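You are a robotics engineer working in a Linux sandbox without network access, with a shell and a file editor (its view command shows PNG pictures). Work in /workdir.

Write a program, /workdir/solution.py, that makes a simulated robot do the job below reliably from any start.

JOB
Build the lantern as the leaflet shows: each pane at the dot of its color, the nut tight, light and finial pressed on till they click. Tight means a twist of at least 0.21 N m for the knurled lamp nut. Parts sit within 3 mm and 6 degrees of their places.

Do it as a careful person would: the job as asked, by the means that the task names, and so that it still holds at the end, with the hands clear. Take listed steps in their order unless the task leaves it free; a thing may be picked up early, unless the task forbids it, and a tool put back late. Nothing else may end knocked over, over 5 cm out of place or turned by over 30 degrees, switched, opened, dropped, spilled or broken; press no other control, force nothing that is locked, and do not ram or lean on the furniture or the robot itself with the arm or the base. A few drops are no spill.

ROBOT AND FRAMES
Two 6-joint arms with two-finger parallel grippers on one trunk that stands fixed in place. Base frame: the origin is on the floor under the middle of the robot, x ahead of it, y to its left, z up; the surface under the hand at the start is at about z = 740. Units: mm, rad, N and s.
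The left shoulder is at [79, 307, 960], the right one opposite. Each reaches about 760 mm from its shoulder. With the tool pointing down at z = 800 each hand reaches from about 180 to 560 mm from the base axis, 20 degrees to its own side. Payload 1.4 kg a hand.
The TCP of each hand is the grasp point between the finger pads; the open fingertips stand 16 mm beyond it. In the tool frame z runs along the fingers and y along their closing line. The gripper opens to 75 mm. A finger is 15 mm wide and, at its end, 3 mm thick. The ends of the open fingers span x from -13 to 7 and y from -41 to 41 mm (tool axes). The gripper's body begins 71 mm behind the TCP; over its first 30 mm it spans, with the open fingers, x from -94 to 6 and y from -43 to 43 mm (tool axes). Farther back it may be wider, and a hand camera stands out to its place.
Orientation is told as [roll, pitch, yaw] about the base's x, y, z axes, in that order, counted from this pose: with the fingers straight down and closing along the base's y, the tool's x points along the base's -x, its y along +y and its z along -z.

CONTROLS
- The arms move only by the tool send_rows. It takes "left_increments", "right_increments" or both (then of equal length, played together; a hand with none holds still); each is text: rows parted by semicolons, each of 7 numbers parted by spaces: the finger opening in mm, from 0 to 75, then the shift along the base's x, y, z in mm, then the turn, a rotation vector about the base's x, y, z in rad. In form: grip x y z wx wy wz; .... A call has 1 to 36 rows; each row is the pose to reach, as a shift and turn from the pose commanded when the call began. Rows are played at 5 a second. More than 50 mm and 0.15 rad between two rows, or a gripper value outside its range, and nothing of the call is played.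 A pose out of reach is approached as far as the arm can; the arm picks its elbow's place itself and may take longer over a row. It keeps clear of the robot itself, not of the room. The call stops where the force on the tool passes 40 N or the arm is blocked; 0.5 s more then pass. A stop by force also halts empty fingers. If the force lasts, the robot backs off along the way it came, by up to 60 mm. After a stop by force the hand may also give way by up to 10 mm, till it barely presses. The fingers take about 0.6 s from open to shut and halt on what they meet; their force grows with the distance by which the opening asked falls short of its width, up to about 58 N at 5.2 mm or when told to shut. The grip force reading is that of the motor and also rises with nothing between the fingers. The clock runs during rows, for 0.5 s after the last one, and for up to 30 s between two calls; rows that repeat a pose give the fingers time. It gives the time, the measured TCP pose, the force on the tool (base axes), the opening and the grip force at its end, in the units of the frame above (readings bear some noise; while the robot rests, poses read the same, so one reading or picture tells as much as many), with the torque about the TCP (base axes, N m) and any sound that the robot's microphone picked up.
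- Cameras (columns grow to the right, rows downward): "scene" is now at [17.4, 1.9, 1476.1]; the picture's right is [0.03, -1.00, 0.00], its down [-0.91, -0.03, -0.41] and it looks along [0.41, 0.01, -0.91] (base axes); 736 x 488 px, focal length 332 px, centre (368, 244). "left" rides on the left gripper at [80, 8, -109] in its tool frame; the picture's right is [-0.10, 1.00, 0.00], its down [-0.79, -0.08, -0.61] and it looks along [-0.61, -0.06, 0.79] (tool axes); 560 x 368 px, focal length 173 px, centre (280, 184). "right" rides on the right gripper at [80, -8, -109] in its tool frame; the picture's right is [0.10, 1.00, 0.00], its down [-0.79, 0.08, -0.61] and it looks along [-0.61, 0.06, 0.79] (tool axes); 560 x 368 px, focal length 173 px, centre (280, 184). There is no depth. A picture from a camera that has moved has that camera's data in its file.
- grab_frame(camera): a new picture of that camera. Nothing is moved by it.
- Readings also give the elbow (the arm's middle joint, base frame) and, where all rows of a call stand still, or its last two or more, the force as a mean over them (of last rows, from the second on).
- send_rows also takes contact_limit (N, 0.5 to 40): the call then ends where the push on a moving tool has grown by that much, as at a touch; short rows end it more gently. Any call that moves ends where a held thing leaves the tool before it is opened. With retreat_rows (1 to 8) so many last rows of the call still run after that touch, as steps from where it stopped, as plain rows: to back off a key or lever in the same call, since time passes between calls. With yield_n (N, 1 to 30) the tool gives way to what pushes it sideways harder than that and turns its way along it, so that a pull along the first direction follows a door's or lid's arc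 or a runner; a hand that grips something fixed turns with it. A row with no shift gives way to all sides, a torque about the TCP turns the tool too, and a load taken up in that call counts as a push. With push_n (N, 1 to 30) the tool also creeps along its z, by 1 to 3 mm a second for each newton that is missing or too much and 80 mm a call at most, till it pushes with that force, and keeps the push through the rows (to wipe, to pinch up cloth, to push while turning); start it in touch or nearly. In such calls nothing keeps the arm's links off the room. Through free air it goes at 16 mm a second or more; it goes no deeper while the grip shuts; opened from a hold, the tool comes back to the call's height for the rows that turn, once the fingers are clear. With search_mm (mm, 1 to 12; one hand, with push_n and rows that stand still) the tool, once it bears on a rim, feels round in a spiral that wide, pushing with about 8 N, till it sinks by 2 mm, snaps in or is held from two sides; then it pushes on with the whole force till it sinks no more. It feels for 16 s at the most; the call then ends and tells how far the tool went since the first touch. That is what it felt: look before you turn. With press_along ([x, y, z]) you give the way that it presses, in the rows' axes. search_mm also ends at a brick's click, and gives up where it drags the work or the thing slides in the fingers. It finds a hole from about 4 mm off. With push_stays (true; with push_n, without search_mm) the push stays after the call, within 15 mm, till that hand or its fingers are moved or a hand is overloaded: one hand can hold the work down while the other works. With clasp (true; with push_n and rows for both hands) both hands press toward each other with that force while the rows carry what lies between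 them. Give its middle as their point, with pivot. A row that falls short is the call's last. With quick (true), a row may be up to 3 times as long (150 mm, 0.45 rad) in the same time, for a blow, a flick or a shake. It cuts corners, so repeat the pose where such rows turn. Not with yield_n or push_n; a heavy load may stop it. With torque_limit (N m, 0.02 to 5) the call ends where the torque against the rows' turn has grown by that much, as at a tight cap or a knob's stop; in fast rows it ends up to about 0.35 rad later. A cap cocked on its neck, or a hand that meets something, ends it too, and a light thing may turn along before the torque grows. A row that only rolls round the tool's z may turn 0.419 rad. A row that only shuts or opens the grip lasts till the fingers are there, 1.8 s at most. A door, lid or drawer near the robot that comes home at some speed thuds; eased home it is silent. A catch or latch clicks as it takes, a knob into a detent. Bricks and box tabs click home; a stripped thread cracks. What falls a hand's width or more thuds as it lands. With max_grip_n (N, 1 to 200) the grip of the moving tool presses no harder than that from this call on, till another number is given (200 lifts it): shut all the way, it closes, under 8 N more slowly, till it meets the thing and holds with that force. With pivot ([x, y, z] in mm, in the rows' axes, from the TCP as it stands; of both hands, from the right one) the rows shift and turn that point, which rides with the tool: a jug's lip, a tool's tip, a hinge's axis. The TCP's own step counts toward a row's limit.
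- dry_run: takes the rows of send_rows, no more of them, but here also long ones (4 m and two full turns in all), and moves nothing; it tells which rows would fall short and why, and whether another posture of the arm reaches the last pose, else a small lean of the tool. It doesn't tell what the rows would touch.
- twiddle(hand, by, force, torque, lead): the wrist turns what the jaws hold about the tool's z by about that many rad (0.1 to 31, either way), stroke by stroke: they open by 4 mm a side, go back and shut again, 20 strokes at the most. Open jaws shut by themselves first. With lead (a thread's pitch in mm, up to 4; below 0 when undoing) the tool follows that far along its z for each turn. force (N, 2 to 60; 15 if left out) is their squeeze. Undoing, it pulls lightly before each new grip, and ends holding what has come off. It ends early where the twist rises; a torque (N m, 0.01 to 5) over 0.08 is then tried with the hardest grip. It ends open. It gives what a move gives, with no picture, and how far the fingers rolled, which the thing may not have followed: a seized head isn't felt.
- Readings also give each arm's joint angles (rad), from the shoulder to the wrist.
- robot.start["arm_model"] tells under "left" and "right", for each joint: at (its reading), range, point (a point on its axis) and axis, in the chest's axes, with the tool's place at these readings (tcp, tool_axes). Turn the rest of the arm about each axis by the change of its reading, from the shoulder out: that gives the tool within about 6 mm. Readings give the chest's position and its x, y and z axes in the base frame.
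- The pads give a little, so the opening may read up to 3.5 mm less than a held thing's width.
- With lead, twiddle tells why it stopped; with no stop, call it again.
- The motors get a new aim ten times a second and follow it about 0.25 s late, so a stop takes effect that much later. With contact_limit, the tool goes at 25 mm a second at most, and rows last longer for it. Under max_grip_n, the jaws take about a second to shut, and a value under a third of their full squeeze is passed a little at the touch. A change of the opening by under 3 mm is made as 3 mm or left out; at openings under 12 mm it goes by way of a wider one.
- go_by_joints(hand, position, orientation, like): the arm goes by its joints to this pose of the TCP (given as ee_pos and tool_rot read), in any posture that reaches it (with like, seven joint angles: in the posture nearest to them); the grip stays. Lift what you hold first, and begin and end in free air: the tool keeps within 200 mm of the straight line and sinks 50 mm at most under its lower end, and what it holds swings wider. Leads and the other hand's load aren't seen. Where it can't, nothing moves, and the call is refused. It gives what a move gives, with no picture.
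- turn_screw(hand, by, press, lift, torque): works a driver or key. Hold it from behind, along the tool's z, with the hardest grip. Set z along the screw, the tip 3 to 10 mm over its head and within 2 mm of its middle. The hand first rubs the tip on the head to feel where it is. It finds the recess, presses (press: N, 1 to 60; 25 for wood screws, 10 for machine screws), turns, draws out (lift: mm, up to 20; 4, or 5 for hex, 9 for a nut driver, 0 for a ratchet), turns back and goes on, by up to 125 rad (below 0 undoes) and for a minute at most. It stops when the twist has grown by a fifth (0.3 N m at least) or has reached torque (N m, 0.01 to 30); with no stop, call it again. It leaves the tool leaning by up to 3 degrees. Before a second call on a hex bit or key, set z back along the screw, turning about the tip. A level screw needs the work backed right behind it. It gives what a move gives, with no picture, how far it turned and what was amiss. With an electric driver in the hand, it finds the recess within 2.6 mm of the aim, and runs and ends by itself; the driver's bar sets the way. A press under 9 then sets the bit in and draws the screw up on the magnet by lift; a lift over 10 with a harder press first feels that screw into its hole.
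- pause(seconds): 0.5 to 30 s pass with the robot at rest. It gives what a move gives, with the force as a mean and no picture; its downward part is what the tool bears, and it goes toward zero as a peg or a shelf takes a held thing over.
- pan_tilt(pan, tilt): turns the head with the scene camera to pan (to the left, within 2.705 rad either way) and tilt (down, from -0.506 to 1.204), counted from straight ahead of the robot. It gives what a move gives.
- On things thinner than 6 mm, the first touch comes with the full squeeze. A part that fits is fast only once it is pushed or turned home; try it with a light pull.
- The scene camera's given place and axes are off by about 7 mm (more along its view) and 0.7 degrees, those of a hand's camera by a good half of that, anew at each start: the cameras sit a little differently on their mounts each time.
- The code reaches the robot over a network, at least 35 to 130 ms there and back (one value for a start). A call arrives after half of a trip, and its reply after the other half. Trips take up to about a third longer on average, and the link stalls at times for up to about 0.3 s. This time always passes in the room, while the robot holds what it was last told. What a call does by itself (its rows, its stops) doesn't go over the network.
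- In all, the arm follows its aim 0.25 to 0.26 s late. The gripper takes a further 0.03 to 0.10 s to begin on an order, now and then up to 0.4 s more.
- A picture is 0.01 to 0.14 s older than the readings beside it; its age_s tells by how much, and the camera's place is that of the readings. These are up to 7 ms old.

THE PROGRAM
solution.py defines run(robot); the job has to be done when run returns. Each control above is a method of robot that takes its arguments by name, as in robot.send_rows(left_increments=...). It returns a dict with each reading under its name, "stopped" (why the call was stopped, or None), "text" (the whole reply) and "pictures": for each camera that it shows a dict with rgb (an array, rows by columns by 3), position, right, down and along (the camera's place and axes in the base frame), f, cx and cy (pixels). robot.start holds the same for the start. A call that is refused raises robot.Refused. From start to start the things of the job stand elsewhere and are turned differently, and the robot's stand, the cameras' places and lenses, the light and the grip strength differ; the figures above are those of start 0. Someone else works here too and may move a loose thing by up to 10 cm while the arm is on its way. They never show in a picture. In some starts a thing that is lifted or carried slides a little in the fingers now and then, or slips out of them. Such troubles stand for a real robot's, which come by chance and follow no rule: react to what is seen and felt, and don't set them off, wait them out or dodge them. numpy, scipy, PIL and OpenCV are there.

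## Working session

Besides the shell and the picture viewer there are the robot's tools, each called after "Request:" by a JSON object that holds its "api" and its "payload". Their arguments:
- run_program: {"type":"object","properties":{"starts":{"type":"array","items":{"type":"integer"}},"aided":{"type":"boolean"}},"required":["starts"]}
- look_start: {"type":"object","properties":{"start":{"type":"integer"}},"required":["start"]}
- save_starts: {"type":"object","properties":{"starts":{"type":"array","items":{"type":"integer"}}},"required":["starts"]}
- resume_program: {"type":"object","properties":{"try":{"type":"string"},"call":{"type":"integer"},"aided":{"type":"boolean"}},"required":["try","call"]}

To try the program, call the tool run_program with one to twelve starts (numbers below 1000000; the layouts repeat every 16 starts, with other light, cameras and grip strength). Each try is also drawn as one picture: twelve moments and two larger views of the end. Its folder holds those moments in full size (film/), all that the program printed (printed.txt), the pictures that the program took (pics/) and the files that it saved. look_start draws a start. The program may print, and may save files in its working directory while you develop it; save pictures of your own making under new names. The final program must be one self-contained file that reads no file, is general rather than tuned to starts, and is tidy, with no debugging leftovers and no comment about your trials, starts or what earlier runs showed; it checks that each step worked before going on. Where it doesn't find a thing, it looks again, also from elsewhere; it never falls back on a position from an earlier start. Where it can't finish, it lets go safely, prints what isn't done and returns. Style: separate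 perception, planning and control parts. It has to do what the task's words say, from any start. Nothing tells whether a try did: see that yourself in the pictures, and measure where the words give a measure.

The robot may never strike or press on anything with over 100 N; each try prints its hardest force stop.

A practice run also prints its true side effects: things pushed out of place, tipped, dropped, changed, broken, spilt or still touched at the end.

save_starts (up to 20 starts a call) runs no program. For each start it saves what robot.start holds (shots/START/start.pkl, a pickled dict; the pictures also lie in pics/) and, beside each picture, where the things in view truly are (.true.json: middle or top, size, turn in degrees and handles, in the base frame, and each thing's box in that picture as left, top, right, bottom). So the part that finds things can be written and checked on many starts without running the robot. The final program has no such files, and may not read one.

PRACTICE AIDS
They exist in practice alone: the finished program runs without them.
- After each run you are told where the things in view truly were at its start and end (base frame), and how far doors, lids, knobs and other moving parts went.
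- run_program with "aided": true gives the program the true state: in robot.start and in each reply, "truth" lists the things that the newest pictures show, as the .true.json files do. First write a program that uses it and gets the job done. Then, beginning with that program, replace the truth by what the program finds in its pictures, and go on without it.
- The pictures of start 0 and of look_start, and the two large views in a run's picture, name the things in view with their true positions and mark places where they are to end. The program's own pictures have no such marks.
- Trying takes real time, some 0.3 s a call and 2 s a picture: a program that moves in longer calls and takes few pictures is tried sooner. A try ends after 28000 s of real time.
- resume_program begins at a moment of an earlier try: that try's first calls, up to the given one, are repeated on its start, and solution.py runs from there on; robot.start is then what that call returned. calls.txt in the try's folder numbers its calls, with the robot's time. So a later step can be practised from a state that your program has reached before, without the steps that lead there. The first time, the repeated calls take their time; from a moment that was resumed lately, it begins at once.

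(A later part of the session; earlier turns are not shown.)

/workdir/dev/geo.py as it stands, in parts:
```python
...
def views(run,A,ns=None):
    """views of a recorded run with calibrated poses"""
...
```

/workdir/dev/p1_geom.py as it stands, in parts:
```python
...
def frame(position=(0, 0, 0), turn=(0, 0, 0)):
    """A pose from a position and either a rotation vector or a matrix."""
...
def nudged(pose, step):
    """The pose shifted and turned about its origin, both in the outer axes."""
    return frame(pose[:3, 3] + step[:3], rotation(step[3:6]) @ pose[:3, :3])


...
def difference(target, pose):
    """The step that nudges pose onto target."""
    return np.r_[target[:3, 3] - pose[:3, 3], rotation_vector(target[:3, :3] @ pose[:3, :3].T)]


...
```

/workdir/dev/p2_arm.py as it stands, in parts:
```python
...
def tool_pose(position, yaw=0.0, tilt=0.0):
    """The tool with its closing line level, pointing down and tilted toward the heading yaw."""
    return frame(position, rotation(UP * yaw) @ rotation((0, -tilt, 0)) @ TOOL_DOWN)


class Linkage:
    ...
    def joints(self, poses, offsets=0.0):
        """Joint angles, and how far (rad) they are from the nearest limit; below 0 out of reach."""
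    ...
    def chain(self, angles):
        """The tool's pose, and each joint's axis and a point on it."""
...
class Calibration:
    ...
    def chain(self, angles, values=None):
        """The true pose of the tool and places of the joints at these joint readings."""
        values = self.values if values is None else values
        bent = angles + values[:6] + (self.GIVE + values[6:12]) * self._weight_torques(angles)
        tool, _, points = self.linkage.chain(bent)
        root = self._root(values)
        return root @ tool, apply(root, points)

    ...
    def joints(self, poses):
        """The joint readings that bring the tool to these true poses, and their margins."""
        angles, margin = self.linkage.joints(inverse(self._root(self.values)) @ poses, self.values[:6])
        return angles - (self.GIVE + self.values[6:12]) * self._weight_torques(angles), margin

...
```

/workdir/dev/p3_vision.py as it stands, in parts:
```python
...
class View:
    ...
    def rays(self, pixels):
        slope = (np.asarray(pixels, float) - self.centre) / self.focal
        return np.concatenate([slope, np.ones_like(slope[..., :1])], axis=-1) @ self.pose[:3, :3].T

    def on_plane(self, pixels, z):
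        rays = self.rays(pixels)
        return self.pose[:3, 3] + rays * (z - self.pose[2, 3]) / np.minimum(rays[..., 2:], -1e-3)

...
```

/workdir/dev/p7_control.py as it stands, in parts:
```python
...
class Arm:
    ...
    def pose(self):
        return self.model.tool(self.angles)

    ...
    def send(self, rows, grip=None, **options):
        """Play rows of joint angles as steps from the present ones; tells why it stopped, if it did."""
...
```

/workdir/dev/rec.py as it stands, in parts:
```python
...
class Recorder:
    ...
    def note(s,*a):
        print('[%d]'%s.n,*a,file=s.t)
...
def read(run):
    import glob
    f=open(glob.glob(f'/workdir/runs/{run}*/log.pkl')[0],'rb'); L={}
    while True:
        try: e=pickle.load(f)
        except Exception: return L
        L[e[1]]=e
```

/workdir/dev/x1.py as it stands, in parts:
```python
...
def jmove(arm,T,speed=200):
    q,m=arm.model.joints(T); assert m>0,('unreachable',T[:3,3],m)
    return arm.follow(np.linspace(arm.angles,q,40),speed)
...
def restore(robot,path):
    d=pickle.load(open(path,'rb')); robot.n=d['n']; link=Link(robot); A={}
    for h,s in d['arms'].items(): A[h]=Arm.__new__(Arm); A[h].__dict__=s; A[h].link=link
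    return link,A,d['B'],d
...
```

```bash
cd /workdir; cat dev/p4_parts.py dev/p7_control.py dev/x1.py dev/rec.py dev/geo.py dev/lib.py dev/load.py; cat solution.py
```

```text
# =============================================================================
# The kit. A part's origin is on its axis, on the face it rests on; the base's is on its top.
# =============================================================================

TABLE = 740.0
BASE_TOP = TABLE + 22
THREAD_TOP, ROD_TIP = 138.0, 169.5
POST_RING, DOT_RING = 68.0, 72.0
POST_HEIGHT, TENON = 96.0, 16.0
PANE_WIDTH, PANE_HEIGHT = 57.0, 95.0


def rectangle(half_x, half_y):
    return np.array([(half_x, half_y), (-half_x, half_y), (-half_x, -half_y), (half_x, -half_y)])


def ring_shape(profile, bore, spacing=3.0):
    return Shape().lathe(profile, spacing).circle((0, 0, 0), bore, spacing).circle((0, 0, profile[-1][1]), bore, spacing)


def base_shape():
    shape = Shape().prism(regular_polygon(95, 6, 30 * DEG), TABLE - BASE_TOP, 0, 6)
    for k in range(6):
        corner = (30 + 60 * k) * DEG
        shape.loop(at_height(regular_polygon(8.25, 3, corner + math.pi, heading(corner) * POST_RING), 0))
        shape.circle(heading(60 * k * DEG) * DOT_RING, 6.4)
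    shape.lathe([(4.7, 0), (4.7, THREAD_TOP)], 5, rims=False)
    return shape.lathe([(2.8, THREAD_TOP), (2.8, ROD_TIP - 1)], 2.5, rims=False).circle((0, 0, ROD_TIP - 1), 2.8)


def post_shape():
    """A hexagonal bar with a groove in every other face (one faces x), a pin and a tenon."""
    shape = Shape()
    half = np.array([(5.05, 2.65), (9.53, 2.65), (9.53, 5.5)])
    thirds = [rotation(UP * k * 120 * DEG)[:2, :2] for k in range(3)]
    wing = np.vstack([half, (half * (1, -1))[::-1] @ thirds[1].T])
    outline = np.vstack([wing @ third.T for third in thirds])
    for third in thirds:
        shape.prism(wing @ third.T, 0, POST_HEIGHT)
    shape.prism(outline[[0, 5, 6, 11, 12, 17]], 0, POST_HEIGHT)
    shape.loop(at_height(outline, 0), 1.7).loop(at_height(outline, POST_HEIGHT), 1.7)
    for k, corner in enumerate(outline):
        if k % 6 not in (0, 5):
            shape.line((*corner, 0), (*corner, POST_HEIGHT), 7)
    shape.lathe([(3, POST_HEIGHT), (3, POST_HEIGHT + 2.5), (1, POST_HEIGHT + 8.5)], 1.7, rims=False)
    return shape.prism(regular_polygon(7.6, 3, math.pi), -TENON, 0, 1.7)


def roof_shape():
    shape = Shape().prism(regular_polygon(88, 6), 0, 7.5, 6).lathe([(22, 7.5), (22, 22)])
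    for centre in regular_polygon(POST_RING, 6):
        shape.circle((*centre, 0), 3.8).circle((*centre, 7.5), 3.8)
    return shape.circle((0, 0, 0), 5.2).circle((0, 0, 22), 5.2)


def finial_shape():
    shape = Shape().lathe([(7.7, 0), (7.7, 8.7), (4.8, 11.9), (8.7, 17.1), (8.7, 21.7), (1.2, 33.2)], 1.7, rims=False)
    return shape.circle((0, 0, 0), 7.7, 1.7).circle((0, 0, 8.7), 7.7, 1.7).circle((0, 0, 0), 3.0, 1.7)


SHAPES = {
    "base": base_shape(),
    "light": ring_shape([(24.4, 0), (24.4, 14), (14, 14), (14, 22)], 5.1),
    "tube": ring_shape([(19, 0), (19, 60)], 15.5),
    "post": post_shape(),
    "pane": Shape().prism(rectangle(PANE_WIDTH / 2, 2), 0, PANE_HEIGHT, 3),
    "roof": roof_shape(),
    "cap": ring_shape([(20, 0), (20, 5), (15, 10)], 5.0),
    "nut": ring_shape([(13.6, 0), (13.6, 10)], 4.9, 2.0),
    "bead": ring_shape([(9, 0), (12, 3), (12, 15), (9, 18)], 3.1, 2.0),
    "finial": finial_shape(),
    "post rack": Shape().prism(rectangle(70, 46), 0, 23.3, 5),
    "pane rack": Shape().prism(rectangle(40, 105), 0, 24, 5),
}
BASE = SHAPES["base"]


# =============================================================================
# Control: the link to the robot, and the arms.
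# =============================================================================

class Link:
    """Passes calls to the robot and keeps its latest readings."""

    def __init__(self, robot):
        self.robot, self.readings = robot, robot.start

    def call(self, control, **arguments):
        self.readings = getattr(self.robot, control)(**arguments)
        return self.readings

    def picture(self, camera):
        return View(self.robot.grab_frame(camera=camera)["pictures"][camera])


class Arm:
    """One arm. Poses are true ones; joint angles are as the motors read them."""

    PLAY = np.array([1.2, 5.0, 4.0, 9.0, 6.0, 7.5]) * 1e-3
    LEAST_TURN = np.array([0.6, 0.6, 0.6, 5.0, 5.0, 5.0]) * 1e-3
    MOST_ROWS = 26

    def __init__(self, link, name):
        self.link, self.name, self.side = link, name, SIDES[name]
        self.model = Calibration(self.side, link.readings["chest position"])
        self.grip = min(self.gap, Hand.OPEN)
        self.slack = np.zeros(6)
        self.told_mount = inverse(self.read_pose) @ View(link.readings["pictures"][name]).told

    def reading(self, key):
        return self.link.readings[f"{self.name}_{key}"]

    @property
    def read_pose(self):
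        return frame(self.reading("ee_pos"), Rotation.from_euler("xyz", self.reading("tool_rot")).as_matrix() @ TOOL_DOWN)

    @property
    def angles(self):
        return self.model.linkage.joints(self.read_pose)[0]

    @property
    def pose(self):
        return self.model.tool(self.angles)

    @property
    def gap(self):
        return float(self.reading("finger_gap"))

    def picture(self):
        view = self.link.picture(self.name)
        view.angles = self.model.linkage.joints(view.told @ inverse(self.told_mount))[0]
        view.pose = self.model.tool(view.angles) @ self.model.mount()
        view.blockers = [(Hand.shape(self.side, round(self.gap)), inverse(self.model.mount()), 1.5)]
        return view

    def send(self, rows, grip=None, **options):
        """Play rows of joint angles as steps from the present ones; tells why it stopped, if it did."""
        self.grip = self.grip if grip is None else float(np.clip(grip, 0, Hand.OPEN))
        before, start = self.angles, self.read_pose
        for poses in np.array_split(self.model.linkage.chain(rows)[0], math.ceil(len(rows) / self.MOST_ROWS)):
            text = ";".join(" ".join(f"{value:.5f}" for value in (self.grip, *difference(pose, start)))
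                            for pose in poses)
            stopped = self.link.call("send_rows", **{self.name + "_increments": text}, **options)["stopped"]
            start = poses[-1]
            if stopped:
                break
        moved = self.angles - before
        slack = np.clip(self.slack + (rows[-1] - before - moved) / self.PLAY, -1, 1)
        self.slack = np.where(np.abs(moved) > 0.003, np.sign(moved), slack)
        return stopped

    def follow(self, path, speed, rest=2, **options):
        """Move along a finely sampled path of joint angles at speed (mm/s), easing in and out."""
        poses = self.model.linkage.chain(path)[0]
        steps = np.array([difference(b, a) for a, b in zip(poses, poses[1:])])
        cost = np.maximum(np.linalg.norm(steps[:, :3], axis=1) / (speed / 5),
                          np.maximum(np.linalg.norm(steps[:, 3:], axis=1), np.abs(np.diff(path, axis=0)).max(axis=1))
                          / min(0.13, speed / 1000))
        progress = np.r_[0, np.cumsum(cost + 1e-9)]
        pace = np.ones(math.ceil(progress[-1]))
        if len(pace) > 2:
            pace = np.r_[0.4, pace[1:], 0.6, 0.25]
        marks = np.r_[np.cumsum(pace) / pace.sum(), np.ones(rest)] * progress[-1]
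        return self.send(np.column_stack([np.interp(marks, progress, joint) for joint in path.T]), **options)

    def glide(self, target, speed=120.0, **options):
        """Move the tool in a straight line."""
        return self.follow(self.model.joints(straight_line(self.pose, target))[0], speed, **options)

    def step_to(self, target, point=(0, 0, 0)):
        """A small move that takes up the joints' play; point (tool axes) is placed with most care."""
        angles = self.angles
        tool, axes, centres = self.model.linkage.chain(angles)
        turn = self.model.joints(target)[0] - self.model.joints(self.pose)[0]
        levers = np.cross(axes, apply(tool, point) - centres).T
        idle = np.abs(turn) < self.LEAST_TURN
        idle[:3] = False
        turn[:3] += np.linalg.solve(levers[:, :3], levers[:, idle] @ turn[idle])
        turn[idle] = 0
        turn += np.where(np.abs(turn) < self.LEAST_TURN, 0, 0.8 * (np.sign(turn) - self.slack) * self.PLAY)
        return self.send(np.tile(angles + turn, (2, 1)))

    def settle(self, target, point=(0, 0, 0), tolerance=0.5, tries=5):
        for _ in range(tries):
            pose = self.pose
            if length(apply(target, point) - apply(pose, point)) < tolerance and length(difference(target, pose)[3:]) < 0.012:
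                break
            self.step_to(target, point)

    def set_grip(self, gap, **options):
        self.send(np.tile(self.angles, (2, 1)), gap, **options)
"""exploration helpers"""
def fit_mount(view,cal,gap):
    shape=Shape(); full=Hand.shape(cal.side,gap); shape._edge(full.points,full.tangents)
    grid=np.array(list(itertools.product(np.arange(-8,8.1,.7),np.arange(-8,8.1,.7),np.arange(-10,10.1,2))))
    M=cal.MOUNTS[cal.side]; P=np.tile(inverse(M),(len(grid),1,1)); P[:,:3,3]-=grid
    g=grid[view.match(shape.points,shape.tangents,P).argmax()]
    return fit_edges([(view,shape,[])],lambda x:[inverse(M@frame(x[:3],x[3:]))],cal.SPREAD[12:18],np.r_[g,0,0,0],(2,1.5,1.2,1.2))
def sight(view,B,wide):
    T0=inverse(view.pose)@B; P,Tg=view.edges(BASE,T0)
    g=np.arange(-wide,wide+.1,0.5)*DEG
    H=np.array([frame(turn=(a,b,c))@T0 for a in g for b in g for c in((-.05,0,.05) if wide>4 else (0,))])
    T1=H[view.match(P[::2],Tg[::2],H).argmax()]
    f=fit_edges([(view,BASE,[])],lambda x:[nudged(T1,x)],[10,10,10,.1,.1,.1],reaches=(5,4,3,2,1.5,1.2))
    return nudged(T1,f.values),f
def radial(arm,p): return azimuth(np.asarray(p)[:2]-arm.model.linkage.root[:2])
def jmove(arm,T,speed=200):
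    q,m=arm.model.joints(T); assert m>0,('unreachable',T[:3,3],m)
    return arm.follow(np.linspace(arm.angles,q,40),speed)
def park(arm): jmove(arm,tool_pose((200,500*arm.side,1020),55*DEG*arm.side,10*DEG))
def calibrate(arm,B,note):
    r=radial(arm,B[:3,3])
    for k,(back,z,rel,tilt) in enumerate([(60,1000,0,25),(40,990,-50,25),(40,990,50,25),(0,990,0,45),(130,980,0,5),(100,930,-40,30),(100,930,40,30),(90,900,0,45),(90,900,60,15),(90,900,-60,15)]):
        h=r+rel*DEG; p=B[:3,3]-heading(r if rel==0 else r+rel*DEG*.5)*back; p[2]=z
        T=tool_pose(p,h,tilt*DEG)
        if arm.model.joints(T)[1]<0.05: note('skip',k); continue
        jmove(arm,T) if k==0 else arm.glide(T,200)
        v=arm.picture(); T,f=sight(v,B,9 if k<2 else 4)
        d=difference(v.pose@T,B); note(arm.name,k,'%.2f'%f.support[0],d[:3].round(1),(d[3:]/DEG).round(2))
        if f.support[0]>0.45: arm.model.learn(v.angles,T,B)
    T=arm.pose; arm.glide(shifted(T,UP*(1000-T[2,3])-heading(r)*30),200)
def setup(robot,bxy):
    link=Link(robot); A={h:Arm(link,h) for h in SIDES}; B=upright([*bxy,BASE_TOP])
    for h,a in A.items():
        f=fit_mount(View(robot.start['pictures'][h]),a.model,75); a.model.set_mount(f.values,f.covariance); park(a)
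    for a in A.values(): calibrate(a,B,robot.note); park(a)
    return link,A,B
def save(robot,A,B,**kw):
    pickle.dump(dict(n=robot.n,B=B,arms={h:{k:v for k,v in a.__dict__.items() if k!='link'} for h,a in A.items()},**kw),open('ck%d.pkl'%robot.n,'wb')); robot.note('checkpoint')
def restore(robot,path):
    d=pickle.load(open(path,'rb')); robot.n=d['n']; link=Link(robot); A={}
    for h,s in d['arms'].items(): A[h]=Arm.__new__(Arm); A[h].__dict__=s; A[h].link=link
    return link,A,d['B'],d
def cam_at(arm,target,dist,yaw,tilt,below):
    """tool pose whose camera sees target at dist, along a ray 'below' deg from the vertical"""
    T=tool_pose((0,0,0),yaw*DEG,tilt*DEG); ray=heading(yaw*DEG)*math.sin(below*DEG)-UP*math.cos(below*DEG)
    return shifted(T,np.array(target)-ray*dist-(T@arm.model.mount())[:3,3])
def hop(arm,T,z=900,speed=200):
    P=arm.pose; z=max(z,T[2,3],P[2,3]); W=[P,shifted(P,UP*(z-P[2,3])),shifted(T,UP*(z-T[2,3])),T]
    q,m=arm.model.joints(np.concatenate([straight_line(a,b) for a,b in zip(W,W[1:])]))
    if m.min()<0.02: return 'unreachable'
    return arm.follow(q,speed)
def brief(arm,r=None):
    r=r or arm.link.readings; h=arm.name
    return 'p %s F %s T %s gap %.1f/%.0f %s'%(arm.pose[:3,3].round(1),np.round(r.get(h+'_mean force',r[h+'_wrist_force']),1),np.round(r[h+'_ft_torque'],2),arm.gap,r[h+'_grip_force'],extra(r))
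def extra(r):
    return ' | '.join(l for l in r['text'].split('\n') if not l.startswith(('left_','right_','clock','chest','head','left joints','right joints')))
def hold(arm,n=3,**kw): return arm.send(np.tile(arm.angles,(n,1)),**kw)
def cam_pose(arm,cam,yaw,tilt):
    T=tool_pose((0,0,0),yaw*DEG,tilt*DEG); return shifted(T,np.array(cam)-(T@arm.model.mount())[:3,3])
"""dev: recording proxy"""
import pickle,time,numpy as np
class Recorder:
    def __init__(s,robot,n=0):
        s.robot=robot; s.start=robot.start; s.Refused=robot.Refused; s.n=n; s.f=open('log.pkl','wb'); s.t=open('trace.txt','w',buffering=1); s.last=robot.start; s.t0=time.time()
        pickle.dump(('start',n,{},robot.start),s.f)
    def note(s,*a):
        print('[%d]'%s.n,*a,file=s.t)
    def __getattr__(s,name):
        def call(**kw):
            s.n+=1
            try: r=getattr(s.robot,name)(**kw)
            except s.Refused as e:
                s.note('REFUSED',name,e); raise
            pickle.dump((name,s.n,kw,r),s.f); s.f.flush()
            if 'clock' in r: s.last=r
            if r.get('stopped'): s.note('stopped:',r['stopped'])
            for l in r.get('text','').split('\n'):
                if 'sound' in l or 'heard' in l: s.note(l)
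            return r
        return call
def read(run):
    import glob
    f=open(glob.glob(f'/workdir/runs/{run}*/log.pkl')[0],'rb'); L={}
    while True:
        try: e=pickle.load(f)
        except Exception: return L
        L[e[1]]=e
"""dev helpers: shape refinement and drawing"""
import sys,pickle,time,glob
np.set_printoptions(precision=3,suppress=True,linewidth=200)
def raw_edges(sh,eye):
    s=sh.solids; sh.solids=s[:0]
    try: return sh.edges_from(eye)
    finally: sh.solids=s
def refine_shape(make,par,free,obs,iters=5,reach=1.6,pose_sd=(5,5,5,.1,.1,.1),prior=2.0,verbose=True):
    """obs: list of [view, T_in_camera, others]; poses are refined in place"""
    par=dict(par)
    for it in range(iters):
        sh=make(**par); shp=[make(**{**par,k:par[k]+0.002}) for k in free]
        H=np.eye(len(free))/prior**2; g=np.zeros(len(free)); keep=[]; allr=[]
        for o in obs:
            v,T=o[:2]; eye=inverse(T)[:3,3]
            P,Tg=raw_edges(sh,eye); loc=apply(T,P)
            m=~sh.hides(P,eye,-0.1)&~v.blocked(loc)
            for s2,T2 in (o[2] if len(o)>2 else []):
                b=inverse(T2); m&=~s2.hides(apply(b,loc),b[:3,3],0.8)
            if m.sum()<8: keep.append(None); continue
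            px=v.pixels(loc[m]); n=v.normals(loc[m],Tg[m]@T[:3,:3].T)
            off,cl=v.find_edges(px,n,reach); w=cl/(1+(off/(0.4*reach))**2)**2/0.4**2
            Jp=np.column_stack([((v.pixels(apply(nudged(T,d),P[m]))-px)*n).sum(1)/1e-4 for d in np.eye(6)*1e-4])
            Js=[]
            for s2 in shp:
                Q=raw_edges(s2,eye)[0]
                Js.append(((v.pixels(apply(T,Q[m]))-px)*n).sum(1)/0.002 if len(Q)==len(P) else np.zeros(m.sum()))
            Js=np.column_stack(Js); Js[np.abs(Js)>50]=0
            A=np.linalg.inv(Jp.T@(Jp*w[:,None])+np.diag(1/np.array(pose_sd)**2)); Bm=Jp.T@(Js*w[:,None]); bp=Jp.T@(w*off)
            H+=Js.T@(Js*w[:,None])-Bm.T@A@Bm; g+=Js.T@(w*off)-Bm.T@A@bp; keep.append((A,Bm,bp)); allr.append(off[cl>0.5])
        d=np.linalg.solve(H,g)
        for k,x in zip(free,d): par[k]+=x
        for o,k in zip(obs,keep):
            if k: o[1]=nudged(o[1],k[0]@(k[2]-k[1]@d))
    if verbose:
        sd=np.sqrt(np.diag(np.linalg.inv(H)))
        print('mad %.3f'%np.median(np.abs(np.concatenate(allr))),' '.join('%s=%.2f(%.2f)'%(k,par[k],s) for k,s in zip(free,sd)))
    return par
def draw(view,items,sc=2,box=None,half=None,label=None):
    im=cv2.resize(view.rgb[:,:,::-1].clip(0,255).astype(np.uint8),None,fx=sc,fy=sc,interpolation=cv2.INTER_CUBIC)
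    for i,(sh,T) in enumerate(items):
        P,_=view.edges(sh,T)
        for p in view.pixels(apply(T,P)): cv2.circle(im,tuple(int(round(v)) for v in (p+0.5)*sc-0.5),1,[(255,0,255),(255,255,0),(0,0,255)][i%3],-1)
    if half:
        c=view.pixels(apply(items[0][1],items[0][0].corners.mean(0))) if box is None else np.array(box)
        c=np.clip(c,half,view.size-half).astype(int); h=np.broadcast_to(half,2); box=(c[0]-h[0],c[1]-h[1],c[0]+h[0],c[1]+h[1])
    im=im if box is None else im[box[1]*sc:box[3]*sc,box[0]*sc:box[2]*sc].copy()
    if label: cv2.putText(im,str(label),(3,14),0,0.5,(0,255,255),1)
    return im
def sheet(name,ims,cols):
    h=max(t.shape[0] for t in ims); w=max(t.shape[1] for t in ims); rows=-(-len(ims)//cols)
    W=np.zeros((h*rows,w*cols,3),np.uint8)
    for i,t in enumerate(ims): W[i//cols*h:i//cols*h+t.shape[0],i%cols*w:i%cols*w+t.shape[1]]=t
    cv2.imwrite('/workdir/tmp/'+name+'.png',W)
def pics(run): return {e[1]:e for e in pickle.load(open(glob.glob(f'/workdir/runs/{run}/log.pkl')[0],'rb')) if e[0]=='pic'}
def views(run,A,ns=None):
    """views of a recorded run with calibrated poses"""
    import rec; out={}
    for n,e in rec.read(run).items():
        if e[0]=='grab_frame' and (ns is None or n in ns):
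            c=e[2]['camera']; v=View(e[3]['pictures'][c]); v.name=c
            if c!='scene':
                a=A[c]; v.angles=a['model'].linkage.joints(v.told@inverse(a['told_mount']))[0]; v.tool=a['model'].tool(v.angles); v.pose=v.tool@a['model'].mount()
                v.blockers=[(Hand.shape(a['side'],round(min(75,last[c+'_finger_gap']))),inverse(a['model'].mount()),1.5)]; v.readings=last
            out[n]=v
        elif 'clock' in e[3]: last=e[3]
    return out
def snap(v,shape,T,r=8,yaws=(0,),others=(),step=1.0,dz=(0,)):
    """world pose by xy search"""
    back=inverse(v.pose); P,Tg=v.edges(shape,back@T,[(s,back@p) for s,p in others]); g=np.arange(-r,r+.1,step)
    H=np.array([nudged(T,[a,b,z,0,0,c]) for a in g for b in g for c in yaws for z in dz]); return H[v.match(P,Tg,back@H).argmax()]
exec(open('/workdir/dev/load.py').read())
exec(compile(open('/workdir/dev/x1.py').read(),'/workdir/dev/x1.py','exec'))
import rec
import os
for _f in sorted(os.listdir('/workdir/dev')):
    if _f[0]=='p' and _f[1].isdigit() and _f.endswith('.py'):
        exec(compile(open('/workdir/dev/'+_f).read(),'/workdir/dev/'+_f,'exec'))
exec(open('/workdir/dev/geo.py').read())
import sys; sys.path.insert(0,'/workdir/dev')
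from lib import *
def run(robot):
    robot=rec.Recorder(robot); note=robot.note
    link,A,B,_=restore(robot,'/workdir/runs/007_start0/ck46.pkl'); L,R=A['left'],A['right']
    # stiffness: closed fingers on the base's top, near its front right side
    p=B[:3,3]+[-45,-25,0]; T=tool_pose(p+UP*40,40*DEG,20*DEG)
    jmove(R,shifted(T,UP*180)); R.set_grip(0); R.glide(T); hold(R); note('above',brief(R))
    R.glide(shifted(T,-UP*32),20,contact_limit=3); note('touch',brief(R)); hold(R); note(brief(R))
    for k in range(5): R.glide(shifted(R.pose,-UP*2),20); note('deeper',brief(R))
    R.glide(T); hold(R); note('up',brief(R))
    R.glide(shifted(T,-UP*18),40)
    for n in (3,8,15): hold(R,10,push_n=n,press_along=[0,0,-1]); note('push',n,brief(R)); hold(R); note('   after',brief(R))
    R.glide(shifted(T,UP*20))
    # push the base sideways
    T=tool_pose(B[:3,3]+[-105,-20,4],0,0); hop(R,T,820); R.picture(); note('side',brief(R))
    for k in range(8): R.glide(shifted(R.pose,[3.5,0,0]),20); note('side',brief(R))
    R.glide(T); R.picture(); R.glide(shifted(T,UP*60)); R.set_grip(75)
    hop(R,tool_pose((290,-270,800),100*DEG,10*DEG),830); R.picture()
    R.glide(shifted(R.pose,UP*150)); 
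    # a post
    P=upright((422.3,195.4,762.5),44.3*DEG); G=tool_pose(P[:3,3]+UP*70,14.3*DEG,35*DEG); pre=G@frame((0,0,-50))
    jmove(L,shifted(pre,UP*80)); L.set_grip(38); L.glide(pre); L.picture(); L.glide(G,60); L.settle(G); L.picture(); note('at',brief(L)); L.set_grip(0); note('shut',brief(L)); L.picture()
    L.glide(shifted(L.pose,UP*30),40); L.glide(shifted(L.pose,UP*110)); L.picture(); note('lifted',brief(L))
    L.glide(tool_pose((330,110,990),-45*DEG,35*DEG)); c=L.pose[:3,3]
    save(robot,A,B)
```

View /workdir/start0/pics/000_scene.png

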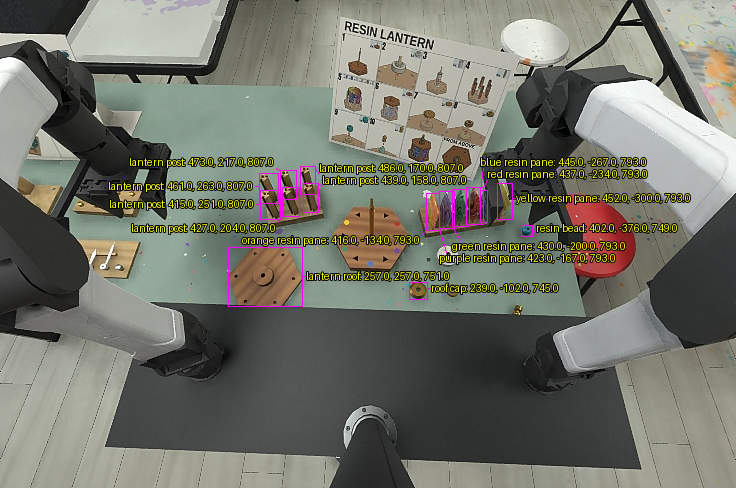

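```bash
cd /workdir; cat dev/mont.py; ls shots/0 shots/0/pics; python3 - <<'E'
import json,glob
f=glob.glob('/workdir/shots/0/**/*scene.true.json',recursive=True)[0]
d=json.load(open(f)); print(type(d)); print(json.dumps(d)[:2500])
E
```

```text
import sys,glob,cv2,numpy as np,pickle
sys.path.insert(0,'/workdir/dev'); import rec
# mont.py out run cols scale x0,y0,x1,y1 n1 n2 ...   (a-b = all pictures in the range)
out,run,cols,sc,box=sys.argv[1:6]; cols=int(cols); sc=float(sc)
L={n:list(e[3]['pictures'].values())[0] for n,e in rec.read(run).items() if e[0]=='grab_frame'}
T=[]
for a in sys.argv[6:]:
  b=box
  if ':' in a: a,b=a.split(':')
  for n in ([k for k in L if int(a.split('-')[0])<=k<=int(a.split('-')[1])] if '-' in a else [int(a)]):
    im=L[n]['rgb'][:,:,::-1].copy()
    if b!='-':
        x0,y0,x1,y1=map(int,b.split(',')); im=im[y0:y1,x0:x1]
    im=cv2.resize(im,None,fx=sc,fy=sc,interpolation=cv2.INTER_CUBIC)
    cv2.putText(im,str(n),(3,16),0,0.6,(0,255,255),2); T.append(im)
h=max(t.shape[0] for t in T); w=max(t.shape[1] for t in T); rows=-(-len(T)//cols)
W=np.zeros((h*rows,w*cols,3),np.uint8)
for i,t in enumerate(T): W[i//cols*h:i//cols*h+t.shape[0],i%cols*w:i%cols*w+t.shape[1]]=t
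cv2.imwrite('/workdir/tmp/'+out+'.png',W)
shots/0:
pics
start.pkl

shots/0/pics:
000_left.json
000_left.png
000_left.true.json
000_right.json
000_right.png
000_right.true.json
000_scene.json
000_scene.png
000_scene.true.json
<class 'dict'>
{"time_s": 0.0, "things": [{"name": "diffuser tube", "centre": [516.0, -374.0, 770.0], "size": [38.0, 38.0, 60.0], "yaw": 14.0, "tilt": 0, "foot_top_z": [740.0, 800.0]}, {"name": "lantern post", "centre": [415.0, 251.0, 807.0], "size": [19.0, 22.0, 120.0], "yaw": -75.0, "tilt": 0, "foot_top_z": [747.0, 867.0], "box": [260, 190, 280, 219]}, {"name": "lantern post", "centre": [427.0, 204.0, 807.0], "size": [19.0, 22.0, 120.0], "yaw": -75.0, "tilt": 0, "foot_top_z": [747.0, 867.0], "box": [282, 187, 299, 216]}, {"name": "lantern post", "centre": [439.0, 158.0, 807.0], "size": [19.0, 22.0, 120.0], "yaw": -75.0, "tilt": 0, "foot_top_z": [747.0, 867.0], "box": [303, 183, 318, 212]}, {"name": "lantern post", "centre": [461.0, 263.0, 807.0], "size": [19.0, 22.0, 120.0], "yaw": -75.0, "tilt": 0, "foot_top_z": [747.0, 867.0], "box": [259, 173, 278, 203]}, {"name": "lantern post", "centre": [473.0, 217.0, 807.0], "size": [19.0, 22.0, 120.0], "yaw": -75.0, "tilt": 0, "foot_top_z": [747.0, 867.0], "box": [280, 170, 296, 199]}, {"name": "lantern post", "centre": [486.0, 170.0, 807.0], "size": [19.0, 22.0, 120.0], "yaw": -75.0, "tilt": 0, "foot_top_z": [747.0, 867.0], "box": [300, 166, 315, 194]}, {"name": "red resin pane", "centre": [437.0, -234.0, 793.0], "size": [57.0, 4.0, 95.0], "yaw": 12.0, "tilt": 0, "foot_top_z": [746.0, 841.0], "box": [466, 187, 483, 224]}, {"name": "orange resin pane", "centre": [416.0, -134.0, 793.0], "size": [57.0, 4.0, 95.0], "yaw": 12.0, "tilt": 0, "foot_top_z": [746.0, 841.0], "box": [426, 193, 439, 230]}, {"name": "yellow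 resin pane", "centre": [452.0, -300.0, 793.0], "size": [57.0, 4.0, 95.0], "yaw": 12.0, "tilt": 0, "foot_top_z": [746.0, 841.0], "box": [497, 183, 512, 219]}, {"name": "green resin pane", "centre": [430.0, -200.0, 793.0], "size": [57.0, 4.0, 95.0], "yaw": 12.0, "tilt": 0, "foot_top_z": [746.0, 841.0], "box": [452, 189, 469, 226]}, {"name": "blue resin pane", "centre": [445.0, -267.0, 793.0], "size": [57.0, 4.0, 95.0], "yaw": 12.0, "tilt": 0, "foot_top_z": [746.0, 841.0], "box": [480, 190, 487, 222]}, {"name": "purple resin pane", "centre": [423.0, -167.0, 793.0], "size": [57.0, 4.0, 95.0], "yaw": 12.0, "tilt": 0, "foot_top_z": [746.0, 841.0], "box": [439, 191, 454, 228]}, {"name": "lantern roof", "centre": [257.0, 257.0, 751.0], "size": [176.0, 152.0, 22.0], "yaw": -31.0, "tilt": 0, "foot_top_z": [740.0, 762.0], "box": [228, 247, 302, 306]}, {"name": "roof cap", "centre": [239.0, -102.0, 745.0], "size": [40.0, 40.0, 10.0]
```

```bash
cd /workdir; cat > solution.py <<'E'
import sys; sys.path.insert(0,'/workdir/dev')
from lib import *
def run(robot):
    robot=rec.Recorder(robot); note=robot.note
    link,A,B,_=restore(robot,'/workdir/runs/007_start0/ck46.pkl'); L,R=A['left'],A['right']
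    rng=np.random.default_rng(1)
    T=tool_pose((330,60,1000),-30*DEG,35*DEG); jmove(L,T)
    pats={'none':[0]*8,'fast1.3':[1.3,-1.3]*3+[0,0],'fast2.5':[2.5,-2.5,2.2,-2,1.7,-1.4,1,0],'slow1.5':[1.5,1.5,-1.4,-1.4,1.2,1.2,-1,-1,0],'slow2':[2,2,-1.7,-1.7,1.4,1.4,-1.1,-1.1,.8,0],'fast4':[3,-4,3.5,-3,2.5,-2,1.5,-1,0]}
    out=[]
    for name,pat in pats.items():
        errs=[]
        for k in range(8):
            d=np.r_[rng.normal(0,1.0,3),rng.normal(0,0.004,3)] if k else np.zeros(6)
            goal=nudged(L.pose,d); q0=L.angles
            q=q0+L.model.joints(goal)[0]-L.model.joints(L.pose)[0]
            L.send(q+np.array(pat)[:,None]*L.PLAY*np.array([1,1,-1,1,1,1]))
            out.append((name,q-q0,L.angles-q0))
            if k: errs.append(np.r_[difference(goal,L.pose)[:3],(q-L.angles)*1e3])
        note(name,'rms',np.sqrt(np.mean(np.square(errs),0)).round(2))
    pickle.dump(out,open('steps.pkl','wb'))
E
```

```text
(no output)
```

Request:
{"api": "resume_program", "payload": {"try": "007_start0", "call": 46}}

```text
start 0: the program ran to its end; ended at 210 s after 49 calls; force stops 0; side effects: none; picture: runs/010_start0/film.png
truly, at the start (base frame, mm): diffuser tube middle [516.0, -374.0, 770.0], turned 14.0 degrees; lantern post middle [415.0, 251.0, 807.0], turned -75.0 degrees; lantern post middle [427.0, 204.0, 807.0], turned -75.0 degrees; lantern post middle [439.0, 158.0, 807.0], turned -75.0 degrees; lantern post middle [461.0, 263.0, 807.0], turned -75.0 degrees; lantern post middle [473.0, 217.0, 807.0], turned -75.0 degrees; lantern post middle [486.0, 170.0, 807.0], turned -75.0 degrees; red resin pane middle [437.0, -234.0, 793.0], turned 12.0 degrees; orange resin pane middle [416.0, -134.0, 793.0], turned 12.0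 degrees; yellow resin pane middle [452.0, -300.0, 793.0], turned 12.0 degrees; green resin pane middle [430.0, -200.0, 793.0], turned 12.0 degrees; blue resin pane middle [445.0, -267.0, 793.0], turned 12.0 degrees; purple resin pane middle [423.0, -167.0, 793.0], turned 12.0 degrees; lantern roof middle [257.0, 257.0, 751.0], turned -31.0 degrees; roof cap middle [239.0, -102.0, 745.0], turned -145.0 degrees; resin bead middle [402.0, -376.0, 749.0], turned -157.0 degrees
truly, at the end (base frame, mm): diffuser tube middle [516.0, -374.0, 770.0], turned 14.0 degrees; lantern post middle [415.0, 251.0, 807.0], turned -75.0 degrees; lantern post middle [427.0, 204.0, 807.0], turned -75.0 degrees; lantern post middle [439.0, 158.0, 807.0], turned -75.0 degrees; lantern post middle [461.0, 263.0, 807.0], turned -75.0 degrees; lantern post middle [473.0, 217.0, 807.0], turned -75.0 degrees; lantern post middle [486.0, 170.0, 807.0], turned -75.0 degrees; red resin pane middle [437.0, -234.0, 793.0], turned 12.0 degrees; orange resin pane middle [416.0, -134.0, 793.0], turned 12.0 degrees; yellow resin pane middle [452.0, -300.0, 793.0], turned 12.0 degrees; green resin pane middle [430.0, -200.0, 793.0], turned 12.0 degrees; blue resin pane middle [445.0, -267.0, 793.0], turned 12.0 degrees; purple resin pane middle [423.0, -167.0, 793.0], turned 12.0 degrees; lantern roof middle [257.0, 257.0, 751.0], turned -31.0 degrees; roof cap middle [239.0, -102.0, 745.0], turned -145.0 degrees; resin bead middle [402.0, -376.0, 749.0], turned -157.0 degrees
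```

```bash
cd /workdir; cat runs/010*/trace.txt
```

```text
[55] none rms [0.59 0.93 0.71 3.78 2.13 2.75 4.04 5.05 2.58]
[63] fast1.3 rms [1.16 0.48 1.11 2.38 1.77 4.44 2.31 4.45 3.01]
[71] fast2.5 rms [0.73 0.43 1.18 1.41 2.77 2.25 1.79 3.05 2.86]
[79] slow1.5 rms [1.32 0.7  0.88 2.76 3.82 4.02 2.36 2.81 3.42]
[87] slow2 rms [0.4  0.64 0.67 1.85 1.96 3.15 3.05 2.01 2.49]
[95] fast4 rms [0.96 0.86 1.19 1.44 1.81 4.79 2.39 1.19 1.43]
```

```bash
cd /workdir; python3 - <<'E'
import pickle,numpy as np,sys
np.set_printoptions(precision=1,suppress=True,linewidth=200)
o=pickle.load(open('runs/010_start0/steps.pkl','rb'))
for i,(n,c,m) in enumerate(o):
    if n in('none','slow2','fast4'): print(n,c*1e3,(m-c)*1e3)
sys.path.insert(0,'dev'); import rec
L=rec.read('010'); print(L[50][3]['text']); print([round(L[k+1][3]['clock']-L[k][3]['clock'],1) for k in range(47,95,4)])
E
```

```text
none [ 0.  0.  0. -0. -0.  0.] [-0.8  0.1  0.3 -0.1  1.5 -2.4]
none [ 5.8 -1.5  0.2  0.7 -7.5 -0.2] [-6.8  2.7 -1.4  0.7  9.8 -0.7]
none [-0.6 -2.1  0.2  3.   2.2 -1.8] [ 3.3  1.6 -0.4 -2.8 -5.7  4.2]
none [-2.7 -0.3  1.6  0.4  2.3 -0.3] [ 0.6 -0.2  0.4 -2.4  1.  -1.4]
none [-0.8  1.4 -3.   5.5 -0.8 -6.4] [ 2.6 -1.3  3.  -3.9 -1.  -0.7]
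none [-9.8 -3.1  3.5  0.2  4.4 -9.9] [ 2.   3.1 -5.   1.3 -4.1  1.7]
none [ -1.   15.1 -15.8   8.1   5.7  -0.5] [-2.6 -3.3  2.8 -8.4  3.3 -4.8]
none [-6.5 -0.2  1.  -4.   5.1 -1.1] [ 5.  -0.2  3.   3.7 -4.4  0.3]
slow2 [-0.  0.  0. -0.  0.  0.] [ 2.5  4.5 -3.1  2.6 -0.9  0. ]
slow2 [-1.9 -1.1  1.3  0.2  1.8 -1.9] [-1.  -1.3  0.2 -1.8  1.1  1.5]
slow2 [ 0.2 -7.3  9.7 -2.7 -1.5 -7.1] [-1.   2.3 -6.5  6.4  0.5 -3. ]
slow2 [-1.1  9.3 -9.1  9.4  3.3  6.5] [ 1.3 -2.1  4.8 -3.3  1.3  2.1]
slow2 [-3.3 -2.6  9.  -6.7  5.9 -5.9] [-2.4  0.2 -0.1  1.3  0.6 -1.6]
slow2 [-0.5  8.8 -9.  -0.2 -5.9 -5.3] [ 2.3 -1.6  0.2 -1.  -4.6  3.7]
slow2 [ -6.2   5.9 -13.7  10.2  11.6  -1.6] [-1.3  0.7 -1.8 -1.2  0.8  1.1]
slow2 [-5.5  0.1  4.5 -2.6  9.2  0.8] [ 2.7  3.5 -1.1  2.6  1.7 -3.2]
fast4 [ 0.  0. -0.  0. -0.  0.] [-4.  -2.6  2.9 -1.8  2.4 -3.2]
fast4 [ 1.   1.1  0.6 -4.1 -4.2  4.1] [ 2.9 -0.  -1.1  2.9  0.2 -0.7]
fast4 [-2.4 -1.   2.5 -1.7  3.8 -4.1] [-0.4  1.5 -4.4  1.4 -2.   1.9]
fast4 [-2.4 -4.5  9.2 -9.5  4.  -2.8] [-1.1 -2.9 10.6 -1.2 -0.5  1.3]
fast4 [-4.  -2.   0.8  0.5 -0.3  4.7] [-1.   2.6 -5.1 -0.8  0.9 -0.8]
fast4 [ 0.1  0.4  5.6 -6.8  1.   6.2] [ 0.8 -2.1 -0.1 -4.2 -0.9 -0.4]
fast4 [  5.2   1.3  -3.    2.5 -12.3   1. ] [-1.5  0.7  0.6  2.9  0.3  1.6]
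fast4 [-2.8 -5.9  7.4 -1.5  3.  -1.1] [ 0.9  1.  -1.4  1.3  2.  -2.3]
clock: 106.0
left_ee_pos: [335.9, 74.5, 998.8]
left_tool_rot: [-0.007, -0.577, -0.513]
left_wrist_force: [0.7, 0.4, 0.5]
left_mean force: [1.05, -0.05, 0.51]
left_ft_torque: [0.0, 0.06, -0.07]
left_finger_gap: 75.0
left_grip_force: 0.1
left_joint angles: [0.712, -0.033, 0.0, 1.841, 0.764, 1.674, 0.168]
left_elbow: [67.9, 292.9, 1224.0]
right_ee_pos: [211.0, -489.5, 1020.6]
right_tool_rot: [-0.033, -0.143, -1.046]
right_wrist_force: [1.3, -1.2, 0.8]
right_mean force: [1.73, -1.55, 1.29]
right_ft_torque: [0.02, 0.08, -0.01]
right_finger_gap: 75.0
right_grip_force: 0.0
right_joint angles: [-0.888, -0.061, 0.0, 1.707, 1.36, 1.627, 0.155]
right_elbow: [63.2, -303.0, 1224.0]
left joints allow a turn about the tool's z of: [2.269, -1.92]
chest position: [0.2, 0.2, 960.1]
chest axes: [[1.0, 0.0, 0.0], [0.0, 1.0, 0.0], [0.0, 0.0, 1.0]]
head pan, tilt: [0.031, 1.143]
[2.1, 2.2, 2.2, 2.2, 2.1, 2.2, 2.3, 2.3, 2.6, 2.6, 2.4, 2.4]
```

```bash
cd /workdir; python3 - <<'E'
import sys; sys.path.insert(0,'/workdir/dev')
from lib import *
ck=pickle.load(open('runs/007_start0/ck46.pkl','rb')); A=ck['arms']
V=views('008',A); V.update({k+1000:v for k,v in views('007',A).items()})
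for h in SIDES:
    R=[];PP=[]
    for n,v in V.items():
        if v.name!=h: continue
        r=v.readings; lk=A[h]['model'].linkage
        P=frame(r[h+'_ee_pos'],Rotation.from_euler('xyz',r[h+'_tool_rot']).as_matrix()@TOOL_DOWN)
        qa=lk.joints(P)[0]; j=np.array(r[h+'_joint angles']); qc=v.angles
        R.append(np.r_[qa,j,qc]); PP.append(difference(P,lk.chain(qc)[0]))
    R=np.array(R); print(h,len(R)); print(R[:2])
    qa,j,qc=R[:,:6],R[:,6:13][:,[0,1,3,4,5,6]],R[:,13:]
    for k in range(6):
        s=np.sign(np.polyfit(j[:,k],qa[:,k],1)[0]); print(k,s,'pose-joint %.2f cam-joint %.2f pose-cam %.2f'%tuple(1e3*np.std(x) for x in (qa[:,k]-s*j[:,k],qc[:,k]-s*j[:,k],qa[:,k]-qc[:,k])))
    print(np.std(PP,0)*[1,1,1,1e3,1e3,1e3])
e=rec.read('008'); p=[x for x in e.values() if x[0]=='grab_frame'][0][3]; print(p.keys()); p=list(p['pictures'].values())[0]; print({k:v for k,v in p.items() if k!='rgb'})
E
```

```text
left 23
[[-0.153  0.326  2.043  0.807  0.002 -0.155  0.152  0.326  0.     2.042  0.806  1.573  0.152 -0.152  0.326  2.043  0.807  0.002 -0.153]
 [-0.219 -0.072  2.446  0.765  0.336 -1.441  0.218 -0.07   0.     2.445  0.764  1.906  1.44  -0.22  -0.069  2.444  0.767  0.336 -1.442]]
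0 -1.0 pose-joint 0.56 cam-joint 1.00 pose-cam 1.15
1 1.0 pose-joint 0.94 cam-joint 1.96 pose-cam 2.15
2 1.0 pose-joint 1.12 cam-joint 2.21 pose-cam 2.80
3 1.0 pose-joint 1.26 cam-joint 1.53 pose-cam 1.94
4 1.0 pose-joint 0.93 cam-joint 0.92 pose-cam 1.13
5 -1.0 pose-joint 1.23 cam-joint 1.09 pose-cam 1.41
[0.219 0.296 0.227 0.961 1.189 0.826]
right 31
[[-0.061  0.196  2.393  0.503 -0.002  0.002 -0.059  0.197  0.     2.391  0.504  1.573  0.003 -0.06   0.197  2.392  0.504 -0.002  0.004]
 [ 0.281  0.086  2.519  0.507  0.019 -0.504  0.281  0.086  0.     2.519  0.504  1.552 -0.504  0.285  0.087  2.518  0.504  0.019 -0.501]]
0 1.0 pose-joint 0.79 cam-joint 1.92 pose-cam 1.67
1 1.0 pose-joint 0.77 cam-joint 1.35 pose-cam 1.48
2 1.0 pose-joint 1.01 cam-joint 1.68 pose-cam 1.66
3 1.0 pose-joint 1.23 cam-joint 1.24 pose-cam 1.53
4 -1.0 pose-joint 0.83 cam-joint 0.93 pose-cam 0.86
5 1.0 pose-joint 1.04 cam-joint 1.85 pose-cam 1.91
[0.342 0.604 0.235 1.062 0.882 0.625]
dict_keys(['stopped', 'text', 'taken', 'pictures'])
{'position': array([ 192.1, -315.2,  904.3]), 'right': array([-0.034,  0.999, -0.006]), 'down': array([0.761, 0.03 , 0.648]), 'along': array([ 0.648,  0.017, -0.761]), 'f': 173.2, 'cx': 280.0, 'cy': 184.0, 'age_s': 0.031}
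```

```bash
cd /workdir; python3 dev/mont.py a 009 2 1.6 - 83 69 2>&1; python3 - <<'E'
import sys; sys.path.insert(0,'/workdir/dev')
from lib import *
ck=pickle.load(open('runs/007_start0/ck46.pkl','rb')); A=ck['arms']
V=views('009',A)
for n,v in V.items(): print(n,v.name,v.pose[:3,3].round(0))
E
```

```text
69 right [191. -26. 915.]
79 right [197. -29. 922.]
83 right [ 312. -355.  887.]
88 left [267. 161. 919.]
95 left [293. 169. 879.]
97 left [293. 169. 879.]
100 left [ 295.  168. 1018.]
```

View /workdir/tmp/a.png

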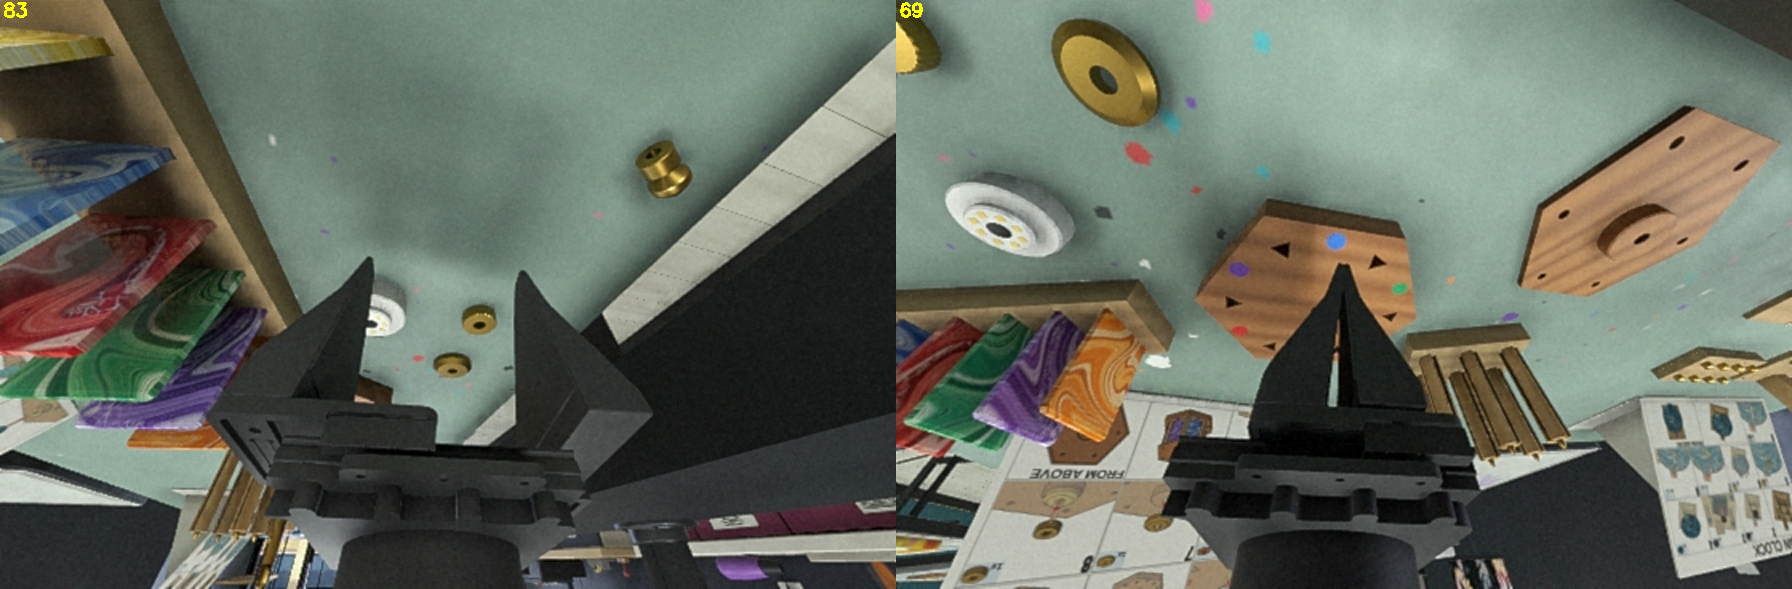

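```bash
cd /workdir; python3 - <<'E'
import sys; sys.path.insert(0,'/workdir/dev')
from lib import *
ck=pickle.load(open('runs/007_start0/ck46.pkl','rb')); A=ck['arms']
v=views('009',A)[83]
for p in [(895,150),(700,290),(895,338),(700,390),(895,390),(895,40),(700,230)]:
    r=v.rays(np.array(p)/1.6); c=v.pose[:3,3]; print(p,c+r*(160-c[0])/r[0], v.on_plane(np.array(p)/1.6,740))
im=v.rgb[150:300,330:560].astype(np.float32); cv2.imwrite('tmp/a.png',cv2.resize((255*(im[...,::-1]/255)**0.5).astype(np.uint8),None,fx=3,fy=3))
E
```

```text
(895, 150) [ 160.    -365.15   790.176] [  80.8   -370.536  740.   ]
(700, 290) [ 160.    -295.269  788.723] [  84.236 -265.647  740.   ]
(895, 338) [ 160.    -325.825  838.613] [-152.651 -266.332  740.   ]
(700, 390) [ 160.    -266.864  828.906] [ -74.48  -131.443  740.   ]
(895, 390) [ 160.    -315.924  850.807] [-310.887 -195.702  740.   ]
(895, 40) [ 160.    -391.111  758.2  ] [ 138.425 -396.257  740.   ]
(700, 230) [ 160.    -314.101  762.082] [ 133.007 -306.886  740.   ]
```

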